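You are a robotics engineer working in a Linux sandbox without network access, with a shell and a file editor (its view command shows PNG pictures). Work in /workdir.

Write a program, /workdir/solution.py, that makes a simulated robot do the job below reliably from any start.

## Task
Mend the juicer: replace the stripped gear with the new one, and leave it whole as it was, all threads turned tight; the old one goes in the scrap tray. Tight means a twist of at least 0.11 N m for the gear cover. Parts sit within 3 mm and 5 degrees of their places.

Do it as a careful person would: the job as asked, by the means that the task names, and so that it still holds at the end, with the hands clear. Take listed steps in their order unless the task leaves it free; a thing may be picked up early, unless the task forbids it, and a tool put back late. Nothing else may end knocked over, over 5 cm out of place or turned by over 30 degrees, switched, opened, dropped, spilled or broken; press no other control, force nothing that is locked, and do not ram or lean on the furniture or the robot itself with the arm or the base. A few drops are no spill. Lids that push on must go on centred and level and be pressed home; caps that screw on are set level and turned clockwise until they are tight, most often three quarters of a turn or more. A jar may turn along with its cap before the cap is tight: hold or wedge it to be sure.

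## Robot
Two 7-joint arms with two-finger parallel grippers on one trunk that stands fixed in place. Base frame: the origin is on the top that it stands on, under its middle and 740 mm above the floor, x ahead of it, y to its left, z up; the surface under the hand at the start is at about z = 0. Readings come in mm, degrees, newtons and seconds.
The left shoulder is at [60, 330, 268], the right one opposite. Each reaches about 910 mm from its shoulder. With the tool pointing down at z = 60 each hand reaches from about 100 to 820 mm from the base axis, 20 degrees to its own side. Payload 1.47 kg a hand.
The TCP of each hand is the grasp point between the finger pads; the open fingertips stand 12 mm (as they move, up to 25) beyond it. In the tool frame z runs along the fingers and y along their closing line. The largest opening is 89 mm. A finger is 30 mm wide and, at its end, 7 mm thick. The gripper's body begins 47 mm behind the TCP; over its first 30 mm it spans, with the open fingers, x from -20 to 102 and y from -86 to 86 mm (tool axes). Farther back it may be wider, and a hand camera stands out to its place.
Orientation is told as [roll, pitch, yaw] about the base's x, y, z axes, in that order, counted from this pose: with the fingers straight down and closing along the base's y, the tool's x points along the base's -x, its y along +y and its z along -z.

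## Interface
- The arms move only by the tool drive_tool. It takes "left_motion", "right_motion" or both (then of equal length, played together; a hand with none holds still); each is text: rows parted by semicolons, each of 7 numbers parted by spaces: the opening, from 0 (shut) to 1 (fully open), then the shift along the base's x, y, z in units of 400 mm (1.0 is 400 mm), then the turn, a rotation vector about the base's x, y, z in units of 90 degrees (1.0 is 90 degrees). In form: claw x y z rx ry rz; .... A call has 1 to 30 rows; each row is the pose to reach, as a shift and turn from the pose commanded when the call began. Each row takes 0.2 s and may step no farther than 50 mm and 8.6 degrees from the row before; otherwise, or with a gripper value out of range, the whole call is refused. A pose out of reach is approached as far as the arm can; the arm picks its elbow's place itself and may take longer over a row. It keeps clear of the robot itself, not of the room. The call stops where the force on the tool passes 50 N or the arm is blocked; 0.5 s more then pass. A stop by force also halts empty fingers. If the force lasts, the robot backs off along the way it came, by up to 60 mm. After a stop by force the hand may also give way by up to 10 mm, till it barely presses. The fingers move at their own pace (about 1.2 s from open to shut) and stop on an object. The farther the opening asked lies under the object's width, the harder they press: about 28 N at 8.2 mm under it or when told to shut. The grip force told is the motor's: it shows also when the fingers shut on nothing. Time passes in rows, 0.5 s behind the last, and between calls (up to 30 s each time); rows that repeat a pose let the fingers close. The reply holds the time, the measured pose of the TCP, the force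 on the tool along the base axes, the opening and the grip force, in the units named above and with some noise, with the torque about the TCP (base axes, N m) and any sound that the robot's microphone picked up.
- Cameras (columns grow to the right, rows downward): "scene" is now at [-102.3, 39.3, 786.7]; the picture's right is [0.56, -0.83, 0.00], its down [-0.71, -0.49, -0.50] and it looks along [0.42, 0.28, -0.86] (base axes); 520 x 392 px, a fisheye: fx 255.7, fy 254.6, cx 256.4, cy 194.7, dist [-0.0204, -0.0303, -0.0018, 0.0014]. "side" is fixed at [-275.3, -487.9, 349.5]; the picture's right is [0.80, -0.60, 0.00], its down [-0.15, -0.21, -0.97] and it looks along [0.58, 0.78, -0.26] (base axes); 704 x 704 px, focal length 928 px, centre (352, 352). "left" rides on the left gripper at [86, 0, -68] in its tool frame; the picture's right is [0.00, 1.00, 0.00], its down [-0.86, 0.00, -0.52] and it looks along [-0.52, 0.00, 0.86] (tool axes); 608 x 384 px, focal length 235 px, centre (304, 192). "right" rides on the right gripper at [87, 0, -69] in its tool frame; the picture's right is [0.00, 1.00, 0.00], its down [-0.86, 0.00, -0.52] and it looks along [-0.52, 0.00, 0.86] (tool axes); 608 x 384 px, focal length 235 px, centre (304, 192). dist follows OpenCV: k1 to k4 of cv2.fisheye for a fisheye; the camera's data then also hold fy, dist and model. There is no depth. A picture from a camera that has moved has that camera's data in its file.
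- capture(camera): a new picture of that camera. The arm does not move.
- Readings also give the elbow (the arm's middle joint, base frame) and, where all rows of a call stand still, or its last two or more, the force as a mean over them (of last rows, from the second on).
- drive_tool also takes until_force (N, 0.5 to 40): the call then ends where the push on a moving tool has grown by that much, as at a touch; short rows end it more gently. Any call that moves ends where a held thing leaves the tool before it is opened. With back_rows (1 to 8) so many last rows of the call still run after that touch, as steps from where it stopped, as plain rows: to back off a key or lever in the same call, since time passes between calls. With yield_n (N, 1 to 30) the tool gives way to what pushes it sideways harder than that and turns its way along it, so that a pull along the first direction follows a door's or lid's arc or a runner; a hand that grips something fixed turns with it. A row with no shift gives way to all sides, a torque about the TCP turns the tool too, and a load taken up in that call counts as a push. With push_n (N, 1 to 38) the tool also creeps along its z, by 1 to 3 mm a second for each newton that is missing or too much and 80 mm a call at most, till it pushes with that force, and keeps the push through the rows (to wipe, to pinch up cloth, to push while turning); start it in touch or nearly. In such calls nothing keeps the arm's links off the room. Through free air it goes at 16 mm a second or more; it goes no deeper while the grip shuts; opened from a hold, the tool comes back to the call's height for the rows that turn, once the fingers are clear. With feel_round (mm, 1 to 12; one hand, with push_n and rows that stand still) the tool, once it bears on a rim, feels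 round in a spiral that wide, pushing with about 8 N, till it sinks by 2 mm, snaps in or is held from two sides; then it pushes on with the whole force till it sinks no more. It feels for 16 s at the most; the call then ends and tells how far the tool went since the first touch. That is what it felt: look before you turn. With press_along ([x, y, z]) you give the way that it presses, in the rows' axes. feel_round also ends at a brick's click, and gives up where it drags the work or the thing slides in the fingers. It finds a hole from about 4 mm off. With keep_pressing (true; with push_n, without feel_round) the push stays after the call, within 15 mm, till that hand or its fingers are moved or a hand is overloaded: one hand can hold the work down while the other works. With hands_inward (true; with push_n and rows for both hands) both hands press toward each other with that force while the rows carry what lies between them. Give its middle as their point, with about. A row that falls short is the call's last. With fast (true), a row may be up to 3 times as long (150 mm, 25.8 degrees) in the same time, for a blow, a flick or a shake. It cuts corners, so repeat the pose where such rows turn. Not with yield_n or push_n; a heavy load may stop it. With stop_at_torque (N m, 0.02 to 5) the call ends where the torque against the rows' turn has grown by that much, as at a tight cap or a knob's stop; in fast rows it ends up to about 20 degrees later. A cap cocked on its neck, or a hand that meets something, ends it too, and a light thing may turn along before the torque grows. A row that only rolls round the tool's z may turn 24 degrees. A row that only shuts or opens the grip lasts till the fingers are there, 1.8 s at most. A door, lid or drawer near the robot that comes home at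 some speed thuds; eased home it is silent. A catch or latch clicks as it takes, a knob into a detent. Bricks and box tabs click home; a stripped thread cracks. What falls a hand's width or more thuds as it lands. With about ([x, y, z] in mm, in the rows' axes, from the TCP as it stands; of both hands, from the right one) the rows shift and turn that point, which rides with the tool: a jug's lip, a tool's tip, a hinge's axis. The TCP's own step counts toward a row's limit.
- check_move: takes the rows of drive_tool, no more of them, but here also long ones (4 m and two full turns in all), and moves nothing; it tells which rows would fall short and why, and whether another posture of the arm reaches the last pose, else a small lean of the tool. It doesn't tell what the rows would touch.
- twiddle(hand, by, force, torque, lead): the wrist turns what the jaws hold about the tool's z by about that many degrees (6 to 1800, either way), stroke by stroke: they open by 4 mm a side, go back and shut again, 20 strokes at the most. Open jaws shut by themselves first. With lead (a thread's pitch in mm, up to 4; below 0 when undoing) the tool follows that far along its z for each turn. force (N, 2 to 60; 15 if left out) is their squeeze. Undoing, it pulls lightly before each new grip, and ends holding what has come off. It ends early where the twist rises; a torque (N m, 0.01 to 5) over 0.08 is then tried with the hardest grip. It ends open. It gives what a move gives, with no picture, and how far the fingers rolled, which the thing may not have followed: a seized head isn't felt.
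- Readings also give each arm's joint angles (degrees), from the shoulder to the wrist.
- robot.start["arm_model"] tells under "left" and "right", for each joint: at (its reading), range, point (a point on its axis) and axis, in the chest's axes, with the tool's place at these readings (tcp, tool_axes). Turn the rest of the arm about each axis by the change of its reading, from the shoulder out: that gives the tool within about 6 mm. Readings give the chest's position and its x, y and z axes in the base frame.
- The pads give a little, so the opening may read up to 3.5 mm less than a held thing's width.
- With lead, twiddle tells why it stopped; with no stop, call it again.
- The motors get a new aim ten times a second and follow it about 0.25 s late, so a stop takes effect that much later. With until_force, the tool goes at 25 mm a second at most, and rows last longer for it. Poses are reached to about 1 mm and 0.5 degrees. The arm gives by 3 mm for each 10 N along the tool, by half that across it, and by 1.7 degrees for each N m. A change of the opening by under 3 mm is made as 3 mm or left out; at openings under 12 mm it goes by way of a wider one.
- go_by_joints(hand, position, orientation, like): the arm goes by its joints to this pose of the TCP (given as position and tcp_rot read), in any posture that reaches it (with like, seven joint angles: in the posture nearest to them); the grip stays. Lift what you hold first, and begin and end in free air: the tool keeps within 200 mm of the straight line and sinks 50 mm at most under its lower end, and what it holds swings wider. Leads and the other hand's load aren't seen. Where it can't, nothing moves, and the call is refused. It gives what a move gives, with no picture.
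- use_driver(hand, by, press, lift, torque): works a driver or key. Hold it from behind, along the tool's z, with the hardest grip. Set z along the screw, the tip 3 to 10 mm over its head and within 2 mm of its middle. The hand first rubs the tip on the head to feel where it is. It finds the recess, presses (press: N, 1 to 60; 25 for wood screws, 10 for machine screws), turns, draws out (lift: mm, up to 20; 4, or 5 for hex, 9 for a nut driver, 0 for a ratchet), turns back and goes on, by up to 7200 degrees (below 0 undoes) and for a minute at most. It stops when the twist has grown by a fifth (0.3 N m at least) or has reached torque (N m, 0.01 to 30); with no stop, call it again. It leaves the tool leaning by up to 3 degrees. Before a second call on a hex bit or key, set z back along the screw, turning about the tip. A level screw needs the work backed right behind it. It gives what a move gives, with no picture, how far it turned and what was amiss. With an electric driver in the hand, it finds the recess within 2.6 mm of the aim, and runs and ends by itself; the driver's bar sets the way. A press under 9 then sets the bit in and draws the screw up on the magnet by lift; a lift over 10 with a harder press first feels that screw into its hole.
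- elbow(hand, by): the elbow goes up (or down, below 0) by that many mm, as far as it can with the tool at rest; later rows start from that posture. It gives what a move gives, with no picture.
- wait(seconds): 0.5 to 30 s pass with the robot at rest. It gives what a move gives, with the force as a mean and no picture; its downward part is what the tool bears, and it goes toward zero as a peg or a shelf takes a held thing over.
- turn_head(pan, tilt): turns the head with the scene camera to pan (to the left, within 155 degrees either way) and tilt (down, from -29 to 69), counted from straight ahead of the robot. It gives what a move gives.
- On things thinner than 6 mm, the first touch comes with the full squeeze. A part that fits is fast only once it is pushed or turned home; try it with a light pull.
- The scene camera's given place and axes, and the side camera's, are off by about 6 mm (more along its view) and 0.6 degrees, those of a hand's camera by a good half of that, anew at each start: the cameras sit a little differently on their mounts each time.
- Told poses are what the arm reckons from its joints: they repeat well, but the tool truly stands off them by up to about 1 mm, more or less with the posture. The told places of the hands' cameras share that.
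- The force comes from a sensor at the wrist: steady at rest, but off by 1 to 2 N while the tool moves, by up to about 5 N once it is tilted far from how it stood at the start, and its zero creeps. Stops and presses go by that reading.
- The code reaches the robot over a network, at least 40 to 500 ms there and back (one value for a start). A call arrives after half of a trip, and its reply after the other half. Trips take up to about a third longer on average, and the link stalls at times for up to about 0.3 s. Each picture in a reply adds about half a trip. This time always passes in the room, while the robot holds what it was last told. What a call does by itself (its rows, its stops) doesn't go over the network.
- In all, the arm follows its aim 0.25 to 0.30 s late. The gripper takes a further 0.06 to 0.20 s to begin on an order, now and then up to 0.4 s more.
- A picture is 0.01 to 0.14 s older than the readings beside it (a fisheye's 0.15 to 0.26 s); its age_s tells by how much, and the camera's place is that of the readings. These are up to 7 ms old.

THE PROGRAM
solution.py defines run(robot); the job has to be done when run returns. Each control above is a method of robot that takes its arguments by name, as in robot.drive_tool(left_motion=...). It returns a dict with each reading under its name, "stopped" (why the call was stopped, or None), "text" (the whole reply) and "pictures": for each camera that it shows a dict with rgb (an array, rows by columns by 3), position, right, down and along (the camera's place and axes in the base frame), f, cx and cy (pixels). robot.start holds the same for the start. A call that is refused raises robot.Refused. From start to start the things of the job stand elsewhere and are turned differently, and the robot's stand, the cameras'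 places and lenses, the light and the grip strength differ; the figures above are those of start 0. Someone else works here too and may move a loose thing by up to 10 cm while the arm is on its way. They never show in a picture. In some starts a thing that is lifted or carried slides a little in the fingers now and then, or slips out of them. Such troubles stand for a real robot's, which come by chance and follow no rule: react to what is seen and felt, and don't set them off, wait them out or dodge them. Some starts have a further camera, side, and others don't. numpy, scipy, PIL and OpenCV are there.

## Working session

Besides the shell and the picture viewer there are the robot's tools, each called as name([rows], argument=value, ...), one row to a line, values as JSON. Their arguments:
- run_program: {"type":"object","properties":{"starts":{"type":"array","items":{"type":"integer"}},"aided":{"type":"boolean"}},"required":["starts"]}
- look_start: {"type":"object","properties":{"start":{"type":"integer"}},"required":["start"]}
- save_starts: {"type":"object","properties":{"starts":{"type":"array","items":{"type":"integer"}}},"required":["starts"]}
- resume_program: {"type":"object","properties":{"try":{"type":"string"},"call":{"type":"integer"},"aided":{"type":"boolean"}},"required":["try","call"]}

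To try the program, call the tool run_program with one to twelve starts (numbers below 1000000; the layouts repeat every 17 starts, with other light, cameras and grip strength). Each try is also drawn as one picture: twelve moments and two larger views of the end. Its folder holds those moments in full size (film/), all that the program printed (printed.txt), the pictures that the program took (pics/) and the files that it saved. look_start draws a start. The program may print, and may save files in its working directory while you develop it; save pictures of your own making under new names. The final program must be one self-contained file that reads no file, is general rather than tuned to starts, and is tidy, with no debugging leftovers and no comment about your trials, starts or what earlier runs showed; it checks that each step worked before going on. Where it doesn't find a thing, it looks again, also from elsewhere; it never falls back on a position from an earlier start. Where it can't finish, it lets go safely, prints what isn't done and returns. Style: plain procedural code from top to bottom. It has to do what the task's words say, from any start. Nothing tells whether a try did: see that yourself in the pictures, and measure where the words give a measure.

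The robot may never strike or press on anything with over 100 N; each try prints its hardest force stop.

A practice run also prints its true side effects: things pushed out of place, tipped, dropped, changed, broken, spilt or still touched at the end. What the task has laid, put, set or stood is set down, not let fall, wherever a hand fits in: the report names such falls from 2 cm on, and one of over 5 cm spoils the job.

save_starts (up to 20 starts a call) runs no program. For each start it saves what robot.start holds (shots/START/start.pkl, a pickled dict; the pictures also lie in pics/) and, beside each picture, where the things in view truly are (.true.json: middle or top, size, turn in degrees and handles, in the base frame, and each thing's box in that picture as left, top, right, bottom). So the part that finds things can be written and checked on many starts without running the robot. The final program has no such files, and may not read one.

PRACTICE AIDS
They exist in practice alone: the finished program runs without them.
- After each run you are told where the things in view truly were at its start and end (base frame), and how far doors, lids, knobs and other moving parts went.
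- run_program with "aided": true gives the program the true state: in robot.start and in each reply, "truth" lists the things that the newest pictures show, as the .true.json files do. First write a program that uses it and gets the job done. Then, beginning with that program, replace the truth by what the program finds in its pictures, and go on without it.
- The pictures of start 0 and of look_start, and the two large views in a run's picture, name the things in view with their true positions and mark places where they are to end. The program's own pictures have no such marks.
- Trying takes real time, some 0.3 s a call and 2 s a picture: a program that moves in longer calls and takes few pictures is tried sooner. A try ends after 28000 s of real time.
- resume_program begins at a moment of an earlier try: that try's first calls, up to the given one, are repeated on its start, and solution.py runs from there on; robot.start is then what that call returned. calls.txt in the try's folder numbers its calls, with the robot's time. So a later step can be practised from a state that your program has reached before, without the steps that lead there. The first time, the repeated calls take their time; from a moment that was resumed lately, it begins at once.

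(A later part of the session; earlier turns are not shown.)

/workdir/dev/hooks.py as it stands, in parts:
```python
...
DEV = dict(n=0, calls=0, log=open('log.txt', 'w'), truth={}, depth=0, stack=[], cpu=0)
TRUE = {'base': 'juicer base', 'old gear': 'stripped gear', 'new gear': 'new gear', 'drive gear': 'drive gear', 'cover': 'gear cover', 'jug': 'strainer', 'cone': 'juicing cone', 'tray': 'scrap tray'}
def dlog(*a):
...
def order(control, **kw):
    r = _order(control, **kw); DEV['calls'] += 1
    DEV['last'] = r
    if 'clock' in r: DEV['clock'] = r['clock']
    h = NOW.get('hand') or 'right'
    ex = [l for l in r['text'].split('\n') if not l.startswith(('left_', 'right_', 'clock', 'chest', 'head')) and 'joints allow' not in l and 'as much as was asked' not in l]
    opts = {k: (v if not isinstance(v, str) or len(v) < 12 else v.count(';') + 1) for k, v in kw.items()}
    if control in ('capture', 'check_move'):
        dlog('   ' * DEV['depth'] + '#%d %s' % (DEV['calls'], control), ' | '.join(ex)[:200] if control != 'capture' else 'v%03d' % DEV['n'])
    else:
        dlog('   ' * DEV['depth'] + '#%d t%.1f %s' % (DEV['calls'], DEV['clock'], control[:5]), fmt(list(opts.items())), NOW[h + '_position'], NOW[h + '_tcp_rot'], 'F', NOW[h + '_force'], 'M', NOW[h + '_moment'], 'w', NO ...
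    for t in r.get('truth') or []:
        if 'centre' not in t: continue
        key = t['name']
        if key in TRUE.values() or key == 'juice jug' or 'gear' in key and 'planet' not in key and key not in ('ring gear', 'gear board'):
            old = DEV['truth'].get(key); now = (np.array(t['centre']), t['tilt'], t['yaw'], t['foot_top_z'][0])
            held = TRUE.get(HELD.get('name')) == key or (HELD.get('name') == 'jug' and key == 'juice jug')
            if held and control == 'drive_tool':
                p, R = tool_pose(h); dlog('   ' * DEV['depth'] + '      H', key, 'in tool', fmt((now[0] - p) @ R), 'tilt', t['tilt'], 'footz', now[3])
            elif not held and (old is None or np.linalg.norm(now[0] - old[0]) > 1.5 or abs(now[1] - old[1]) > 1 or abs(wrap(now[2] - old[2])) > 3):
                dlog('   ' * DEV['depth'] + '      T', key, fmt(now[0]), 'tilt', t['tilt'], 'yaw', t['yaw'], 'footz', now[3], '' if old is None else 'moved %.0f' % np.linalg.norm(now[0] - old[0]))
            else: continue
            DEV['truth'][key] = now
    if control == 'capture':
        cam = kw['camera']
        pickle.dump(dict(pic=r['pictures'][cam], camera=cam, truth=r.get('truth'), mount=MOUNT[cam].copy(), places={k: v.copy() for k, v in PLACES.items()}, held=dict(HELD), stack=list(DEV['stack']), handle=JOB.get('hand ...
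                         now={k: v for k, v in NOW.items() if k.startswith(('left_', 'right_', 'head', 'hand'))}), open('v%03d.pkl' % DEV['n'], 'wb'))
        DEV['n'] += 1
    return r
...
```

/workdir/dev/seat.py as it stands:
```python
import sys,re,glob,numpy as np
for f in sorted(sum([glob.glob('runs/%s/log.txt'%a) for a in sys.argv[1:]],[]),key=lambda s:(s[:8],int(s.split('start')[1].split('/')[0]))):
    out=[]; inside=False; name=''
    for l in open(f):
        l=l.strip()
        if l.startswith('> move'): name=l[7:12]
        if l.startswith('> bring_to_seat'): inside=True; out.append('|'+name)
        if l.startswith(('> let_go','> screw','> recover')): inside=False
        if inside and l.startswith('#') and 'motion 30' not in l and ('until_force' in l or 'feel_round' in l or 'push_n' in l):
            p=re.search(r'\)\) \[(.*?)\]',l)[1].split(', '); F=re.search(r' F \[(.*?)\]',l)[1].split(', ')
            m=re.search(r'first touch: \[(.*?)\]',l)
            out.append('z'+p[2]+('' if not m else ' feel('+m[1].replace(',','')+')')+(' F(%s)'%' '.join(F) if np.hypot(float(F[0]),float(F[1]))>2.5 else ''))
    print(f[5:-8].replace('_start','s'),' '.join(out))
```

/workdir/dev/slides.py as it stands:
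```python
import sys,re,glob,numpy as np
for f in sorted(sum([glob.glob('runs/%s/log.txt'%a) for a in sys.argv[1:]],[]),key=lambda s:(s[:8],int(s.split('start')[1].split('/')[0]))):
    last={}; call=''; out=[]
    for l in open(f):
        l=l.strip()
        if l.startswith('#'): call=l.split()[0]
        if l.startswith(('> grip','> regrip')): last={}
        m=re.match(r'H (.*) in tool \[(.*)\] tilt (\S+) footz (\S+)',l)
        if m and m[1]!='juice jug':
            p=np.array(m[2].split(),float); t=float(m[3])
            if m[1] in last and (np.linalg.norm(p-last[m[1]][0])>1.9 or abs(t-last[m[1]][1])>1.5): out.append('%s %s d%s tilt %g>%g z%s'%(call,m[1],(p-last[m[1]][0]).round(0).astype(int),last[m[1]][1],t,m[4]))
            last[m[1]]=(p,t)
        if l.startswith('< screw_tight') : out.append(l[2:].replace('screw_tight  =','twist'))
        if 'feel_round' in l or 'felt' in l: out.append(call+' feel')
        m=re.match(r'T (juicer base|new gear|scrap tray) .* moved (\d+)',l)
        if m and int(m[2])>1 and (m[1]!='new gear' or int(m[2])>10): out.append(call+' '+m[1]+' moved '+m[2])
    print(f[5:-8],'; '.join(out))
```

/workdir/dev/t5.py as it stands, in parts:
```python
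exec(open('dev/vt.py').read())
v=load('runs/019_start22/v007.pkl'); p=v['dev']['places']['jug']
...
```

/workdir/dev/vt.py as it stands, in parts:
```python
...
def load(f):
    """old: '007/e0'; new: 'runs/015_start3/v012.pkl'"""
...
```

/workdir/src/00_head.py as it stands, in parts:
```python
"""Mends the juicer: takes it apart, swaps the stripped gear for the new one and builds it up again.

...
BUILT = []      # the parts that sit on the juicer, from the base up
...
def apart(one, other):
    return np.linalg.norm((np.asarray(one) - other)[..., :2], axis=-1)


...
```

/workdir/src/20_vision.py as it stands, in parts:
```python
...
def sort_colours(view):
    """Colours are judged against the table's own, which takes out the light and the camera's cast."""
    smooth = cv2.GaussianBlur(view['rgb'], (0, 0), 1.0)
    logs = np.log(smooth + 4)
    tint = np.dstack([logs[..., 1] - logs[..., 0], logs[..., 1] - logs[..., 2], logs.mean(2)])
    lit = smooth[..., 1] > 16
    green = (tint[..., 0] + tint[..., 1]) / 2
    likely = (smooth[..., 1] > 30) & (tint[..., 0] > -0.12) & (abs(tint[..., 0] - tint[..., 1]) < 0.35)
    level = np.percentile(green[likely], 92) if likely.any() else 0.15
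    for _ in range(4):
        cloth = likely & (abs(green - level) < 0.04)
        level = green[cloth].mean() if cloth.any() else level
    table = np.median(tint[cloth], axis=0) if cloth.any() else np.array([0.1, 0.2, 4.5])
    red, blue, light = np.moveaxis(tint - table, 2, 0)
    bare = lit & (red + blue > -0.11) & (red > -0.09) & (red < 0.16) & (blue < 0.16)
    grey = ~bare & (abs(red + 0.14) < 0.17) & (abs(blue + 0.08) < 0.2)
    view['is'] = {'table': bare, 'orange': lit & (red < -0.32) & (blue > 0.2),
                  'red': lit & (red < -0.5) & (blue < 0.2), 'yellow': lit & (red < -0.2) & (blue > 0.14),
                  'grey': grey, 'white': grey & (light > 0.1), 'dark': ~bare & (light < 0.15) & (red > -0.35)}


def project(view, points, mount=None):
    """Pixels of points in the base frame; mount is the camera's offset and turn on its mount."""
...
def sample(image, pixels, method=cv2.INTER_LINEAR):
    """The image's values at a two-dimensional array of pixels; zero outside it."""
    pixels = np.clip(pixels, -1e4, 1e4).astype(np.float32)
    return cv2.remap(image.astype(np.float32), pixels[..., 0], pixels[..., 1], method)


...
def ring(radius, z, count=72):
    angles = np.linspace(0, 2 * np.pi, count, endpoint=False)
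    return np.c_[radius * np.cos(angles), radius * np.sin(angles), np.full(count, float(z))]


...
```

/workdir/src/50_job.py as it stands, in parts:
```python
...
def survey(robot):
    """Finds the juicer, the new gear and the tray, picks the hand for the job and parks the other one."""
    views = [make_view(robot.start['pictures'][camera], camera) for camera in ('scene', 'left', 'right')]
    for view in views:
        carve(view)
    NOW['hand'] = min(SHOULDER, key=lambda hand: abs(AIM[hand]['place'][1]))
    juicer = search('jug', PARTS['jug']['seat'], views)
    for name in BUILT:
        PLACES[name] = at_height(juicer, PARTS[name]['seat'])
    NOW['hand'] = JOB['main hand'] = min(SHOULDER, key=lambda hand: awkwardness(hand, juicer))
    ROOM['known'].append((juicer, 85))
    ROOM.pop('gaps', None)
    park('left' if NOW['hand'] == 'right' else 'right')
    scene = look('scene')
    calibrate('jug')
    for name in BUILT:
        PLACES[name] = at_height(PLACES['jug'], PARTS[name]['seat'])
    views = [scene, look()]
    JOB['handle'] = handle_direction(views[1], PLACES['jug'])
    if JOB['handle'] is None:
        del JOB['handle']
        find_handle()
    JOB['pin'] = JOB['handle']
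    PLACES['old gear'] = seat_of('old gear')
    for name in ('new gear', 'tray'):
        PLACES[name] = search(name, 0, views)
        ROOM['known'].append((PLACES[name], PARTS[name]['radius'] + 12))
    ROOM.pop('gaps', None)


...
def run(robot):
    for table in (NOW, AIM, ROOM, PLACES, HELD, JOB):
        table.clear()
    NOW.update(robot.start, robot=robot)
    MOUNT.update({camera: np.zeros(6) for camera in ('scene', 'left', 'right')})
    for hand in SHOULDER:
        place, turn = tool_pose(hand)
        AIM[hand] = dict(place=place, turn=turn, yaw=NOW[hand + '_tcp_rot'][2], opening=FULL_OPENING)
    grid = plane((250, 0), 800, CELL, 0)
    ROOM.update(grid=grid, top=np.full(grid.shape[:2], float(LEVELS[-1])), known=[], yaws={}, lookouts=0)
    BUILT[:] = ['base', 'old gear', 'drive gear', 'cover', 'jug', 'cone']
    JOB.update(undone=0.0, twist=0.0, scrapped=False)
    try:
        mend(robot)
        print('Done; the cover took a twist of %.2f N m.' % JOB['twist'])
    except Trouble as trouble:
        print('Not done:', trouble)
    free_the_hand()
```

View /workdir/pics/a.png

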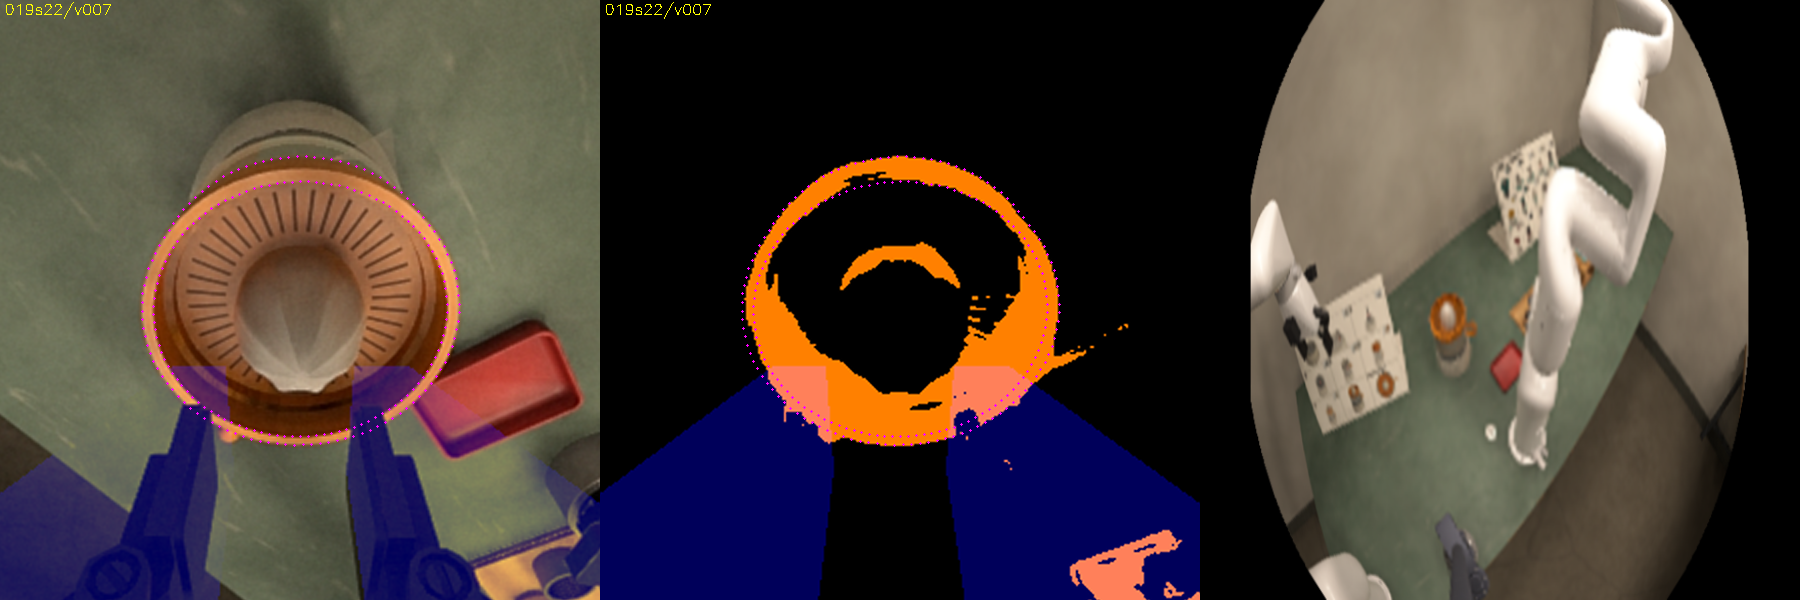

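```bash
cd /workdir && sed -i "s/^    view\['is'\] = {'table'/    view['tint'] = np.dstack([red, blue, light])  #DEV\n&/" src/20_vision.py && cat > dev/col3.py <<'E'
exec(open('dev/vt.py').read())
import random
fs=sorted(glob.glob('runs/01[69]_start*/v*.pkl')); random.seed(1); random.shuffle(fs)
S={k:[] for k in ('floor','rim','tray','trayrim','cone','cover','old','new','drive','base')}
for f in fs[:420]:
    v=load(f); T=v['truth']; d=v['dev']
    if d['camera']=='scene' or not d['mount'].any() or d['held']: continue
    def add(k,pts):
        px=project(v,pts)[None]; ok=sample(v['clear'],px)[0]>.99
        if ok.mean()>.7: S[k].append(sample(v['tint'],px)[0][ok])
    def foot(n): return np.r_[T[n]['centre'][:2],T[n]['foot_top_z'][0]]
    near=lambda n: n in T and apart(foot(n),v['at'])<130 and T[n]['tilt']<3
    if near('strainer'):
        p=foot('strainer')-[0,0,44]; add('floor',p+ring(38,50,24)); add('rim',p+ring(59.3,71.8,24))
    if near('scrap tray'): add('tray',foot('scrap tray')+ring(28,4,24))
    if near('juicing cone'): add('cone',foot('juicing cone')+ring(18,38,24))
    if near('gear cover') and foot('gear cover')[2]<5: add('cover',foot('gear cover')+ring(42,28,24))
    if near('drive gear') and foot('drive gear')[2]<5: add('drive',foot('drive gear')+ring(19,7,24))
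    if near('stripped gear') and ('drive gear' not in BUILT) and 'built' in d: add('old',foot('stripped gear')+ring(12,6,24))
    if near('new gear') and foot('new gear')[2]<5: add('new',foot('new gear')+ring(12,6,24))
im=np.full((800,900,3),255,np.uint8)
cols=dict(floor=(0,140,255),rim=(0,70,140),tray=(0,0,220),cone=(200,200,0),cover=(120,120,120),old=(0,200,200),new=(255,0,255),drive=(0,0,0))
def uv(r,b): return int(750+r*450),int(650-b*400)
for k,c in cols.items():
    for r,b,_ in np.vstack(S[k]): cv2.circle(im,uv(r,b),1,c,-1)
    print(k,len(S[k]),np.percentile(np.vstack(S[k]),[2,50,98],axis=0).round(2).T.tolist())
for x in np.arange(-1.6,.3,.2): cv2.line(im,uv(x,-.4),uv(x,1.6),(200,200,200)); cv2.putText(im,'%.1f'%x,uv(x,-.33),0,.4,0)
for y in np.arange(-.2,1.6,.2): cv2.line(im,uv(-1.7,y),uv(.3,y),(200,200,200)); cv2.putText(im,'%.1f'%y,uv(.22,y),0,.4,0)
cv2.imwrite('pics/a.png',im)
E
python dev/col3.py
```

```text
floor 70 [[-0.72, -0.56, -0.16], [-0.07, 0.38, 1.0], [-0.71, -0.04, 0.54]]
rim 70 [[-0.63, -0.53, -0.28], [0.17, 0.53, 0.93], [-0.22, 0.25, 0.65]]
tray 7 [[-1.19, -0.78, -0.62], [-0.13, -0.09, 0.0], [-0.63, -0.12, 0.21]]
cone 67 [[-0.57, -0.17, -0.03], [-0.08, -0.04, 0.52], [-0.42, 0.38, 0.8]]
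cover 15 [[-0.14, -0.13, -0.11], [-0.14, -0.13, -0.1], [-0.03, 0.3, 0.57]]
old 15 [[-0.35, -0.32, -0.29], [0.28, 0.35, 0.41], [-0.2, 0.07, 0.43]]
new 33 [[-0.15, -0.13, -0.06], [-0.22, -0.12, -0.09], [0.35, 0.71, 1.04]]
drive 27 [[-0.18, -0.14, -0.08], [-0.16, -0.13, -0.02], [-1.28, -0.57, 0.0]]
```

View /workdir/pics/a.png

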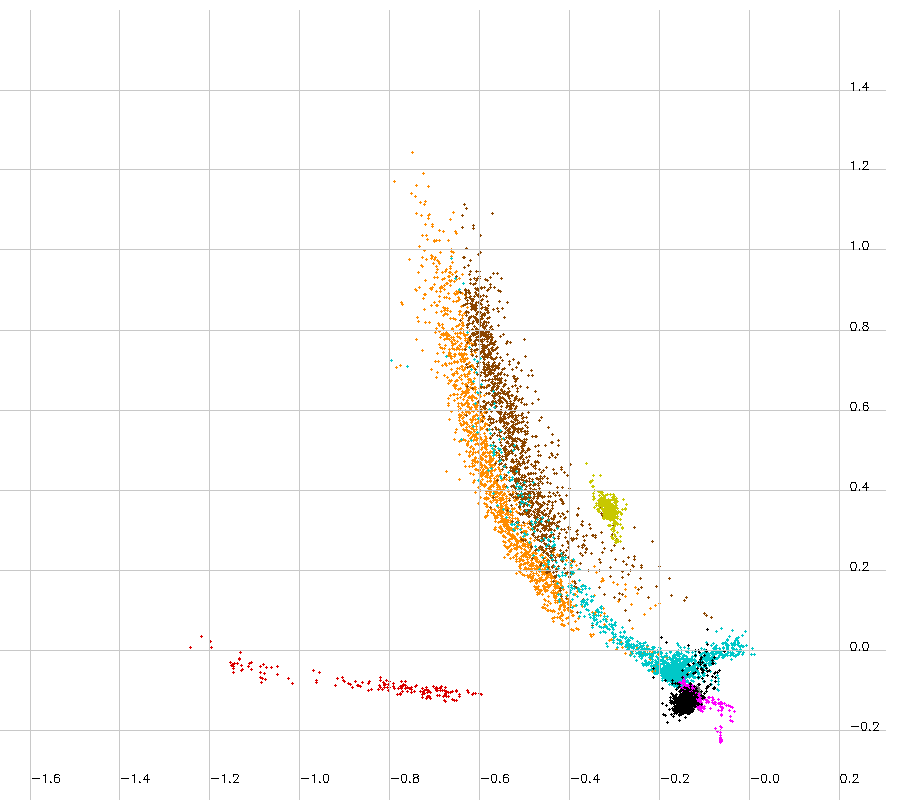

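```bash
cd /workdir && for s in 6 13 20 22; do grep -B5 -A9 -m1 '!! Trouble' runs/019_start$s/log.txt | sed 's/^ *//' | grep -E '^(#.*drive|H|T)' | sed -E 's/ F \[.* w / w /; s/J7 [-0-9.]+ //' | cut -c1-150; echo; done; python dev/slides.py '019_start*' | sed -E 's/#[0-9]+ gear cover d\[[^]]*\] tilt 0>[01] z6[2-7].0;? ?//g'; python dev/seat.py '019_start*'
```

```text
#249 t405.0 drive ((left_motion 12)) [200.1, -155.0, 153.2] [-0.2, 0.3, -0.3] w 19.6 stopped in row 4 (left hand): the held thing left the tool; the c
H juicing cone in tool [0.4 0.4 127.2] tilt 0 footz 0.0
#250 t406.6 drive ((left_motion 2)) [200.4, -155.1, 153.4] [-0.1, -0.1, -0.3] w 70.4 
#251 t408.7 drive ((left_motion 7)) [199.8, -155.0, 260.4] [-0.1, -0.1, -0.3] w 70.4 
#252 t410.0 drive ((left_motion 3)) [200.0, -155.2, 329.8] [-0.1, -0.1, -0.3] w 70.4 

T juicer base [330.0 -123.0 40.0] tilt 0 yaw 92.0 footz 0.0 moved 3
T drive gear [330.0 -123.0 122.0] tilt 0 yaw 92.0 footz 70.0 moved 3
H juice jug in tool [73.1 -0.4 87.6] tilt 0 footz 89.0
H strainer in tool [84.1 -0.3 55.6] tilt 0 footz 133.0
T gear cover [330.0 -123.0 87.0] tilt 0 yaw 92.0 footz 62.0 moved 3
#42 t65.7 drive ((left_motion 2)) [327.8, -39.0, 202.4] [0.0, 0.0, 90.5] w 35.9 
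#43 t67.1 drive ((left_motion 4)) [327.7, -39.4, 260.8] [0.0, 0.0, 90.5] w 35.9 
#44 t68.4 drive ((left_motion 3)) [327.7, -39.1, 330.4] [0.0, 0.0, 90.5] w 35.9 

#85 t147.2 drive ((right_motion 14)) [500.6, 130.6, 87.6] [0.1, -0.1, -20.0] w 38.1 
H gear cover in tool [0.4 -0.8 39.6] tilt 1 footz 22.0
#86 t149.7 drive ((right_motion 12) (until_force 3.00)) [501.8, 130.8, 73.9] [0.1, -0.3, -20.0] w 25.5 
H gear cover in tool [0.5 1.1 48.9] tilt 0 footz 0.0
#87 t151.7 drive ((right_motion 2)) [500.3, 130.0, 70.9] [-0.2, 0.0, -19.9] w 53.5 
T gear cover [493.0 112.0 24.0] tilt 0 yaw 115.0 footz 0.0 moved 22
#88 t154.6 drive ((right_motion 11)) [500.5, 129.4, 257.6] [-0.1, -0.1, -20.0] w 53.5 
#89 t156.1 drive ((right_motion 3)) [500.5, 130.2, 327.4] [0.2, 0.2, -19.9] w 53.5 

#81 t158.2 drive ((left_motion 15)) [229.6, 85.4, 92.1] [0.0, -0.4, 174.9] w 0.0 stopped in row 14 (left hand): the held thing left the tool; the comm
H gear cover in tool [2.3 27.3 67.1] tilt 0 footz 0.0
#82 t159.6 drive ((left_motion 2)) [229.7, 85.4, 91.9] [0.1, 0.2, 175.0] w 53.6 
#83 t162.5 drive ((left_motion 10)) [229.3, 85.7, 260.1] [0.0, -0.1, 175.0] w 53.6 
#84 t163.9 drive ((left_motion 3)) [230.2, 85.7, 330.1] [0.0, 0.0, 175.0] w 53.6 
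T stripped gear [343.0 -161.0 72.0] tilt 0 yaw 77.0 footz 62.0 

019_start0 #41 strainer d[2 0 4] tilt 0>3 z59.0; #43 strainer d[-2  0  1] tilt 2>0 z44.0; #133 new gear d[ 0  2 -1] tilt 0>0 z128.0; twist 0.19; #242 juicing cone d[ 0 -1  3] tilt 0>1 z219.0; #246 juicing cone d[2 0 0] tilt 1>0 z139.0
019_start6 #81 gear cover d[1 0 3] tilt 0>0 z18.0; #135 feel; twist 0.19; #249 juicing cone d[  0   1 125] tilt 0>0 z0.0; #272 juicing cone d[2 2 0] tilt 0>0 z139.0
019_start12 #139 feel; twist 0.20; #253 juicing cone d[ 2 -1  1] tilt 0>0 z139.0
019_start13 #41 juicer base moved 3; #162 new gear d[0 0 2] tilt 0>0 z62.0; #236 juicer base moved 2; twist 0.19; 
019_start14 #131 new gear d[-2  0  3] tilt 0>0 z62.0; #197 juicer base moved 2; twist 0.19; 
019_start15 #163 feel; twist 0.19
019_start16 #44 strainer d[-3  1  3] tilt 2>0 z44.0; twist 0.17
019_start19 
019_start20 #86 gear cover d[0 2 9] tilt 1>0 z0.0; #143 feel; twist 0.18; #238 strainer d[2 0 5] tilt 0>3 z230.0; #241 strainer d[-1 -1  3] tilt 3>0 z133.0; #258 juicing cone d[ 0 -2  0] tilt 0>0 z139.0
019_start21 #87 gear cover d[ 0  0 -1] tilt 2>0 z0.0; #138 feel; twist 0.18
019_start22 #81 gear cover d[ 2 27 27] tilt 0>0 z0.0
019_start23 
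019s0 |new g z93.2 |drive z131.9 |cover z130.1 |jug b z133.7 |cone  z170.3
019s6 |new g z109.3 z109.2 z109.2 z93.1 feel(-1.0 1.1 -15.9) z93.2 |drive z141.6 z138.0 z130.9 |cover z130.2 |jug b z134.5 |cone  |cone  z167.6
019s12 |new g z108.3 z108.1 z108.1 z93.0 feel(-0.2 -0.3 -14.8) z93.3 |drive z140.9 z140.3 z131.3 |cover z130.5 |jug b z133.8 |cone  z167.0
019s13 |new g z95.5 |drive z131.4 |cover z130.5 |jug b z134.4 |cone  z167.4
019s14 |new g z94.7 |drive z131.8 |cover z130.8 |jug b z133.9 |cone  z167.3
019s15 |new g z108.4 z108.6 z108.5 z93.4 feel(-0.6 -0.9 -15.0) z93.4 |drive z140.9 z140.4 z131.6 |cover z130.4 |jug b z134.1 |cone  z167.2
019s16 |new g z93.1 |drive z132.6 |cover z130.9 F(-2.3 1.1 -2.2) |jug b z134.5 |cone  z167.4
019s19 
019s20 |new g z108.3 z108.1 z108.1 z93.1 feel(-0.2 -0.3 -14.6) z93.3 |drive z140.6 z138.6 z131.6 |cover z130.5 |jug b z141.6 |cone  z167.6
019s21 |new g z108.9 z108.0 z93.1 feel(0.4 -0.2 -14.8) z93.2 |drive z131.2 |cover z130.9 |jug b z134.4 |cone  z167.0
019s22 
019s23 
```

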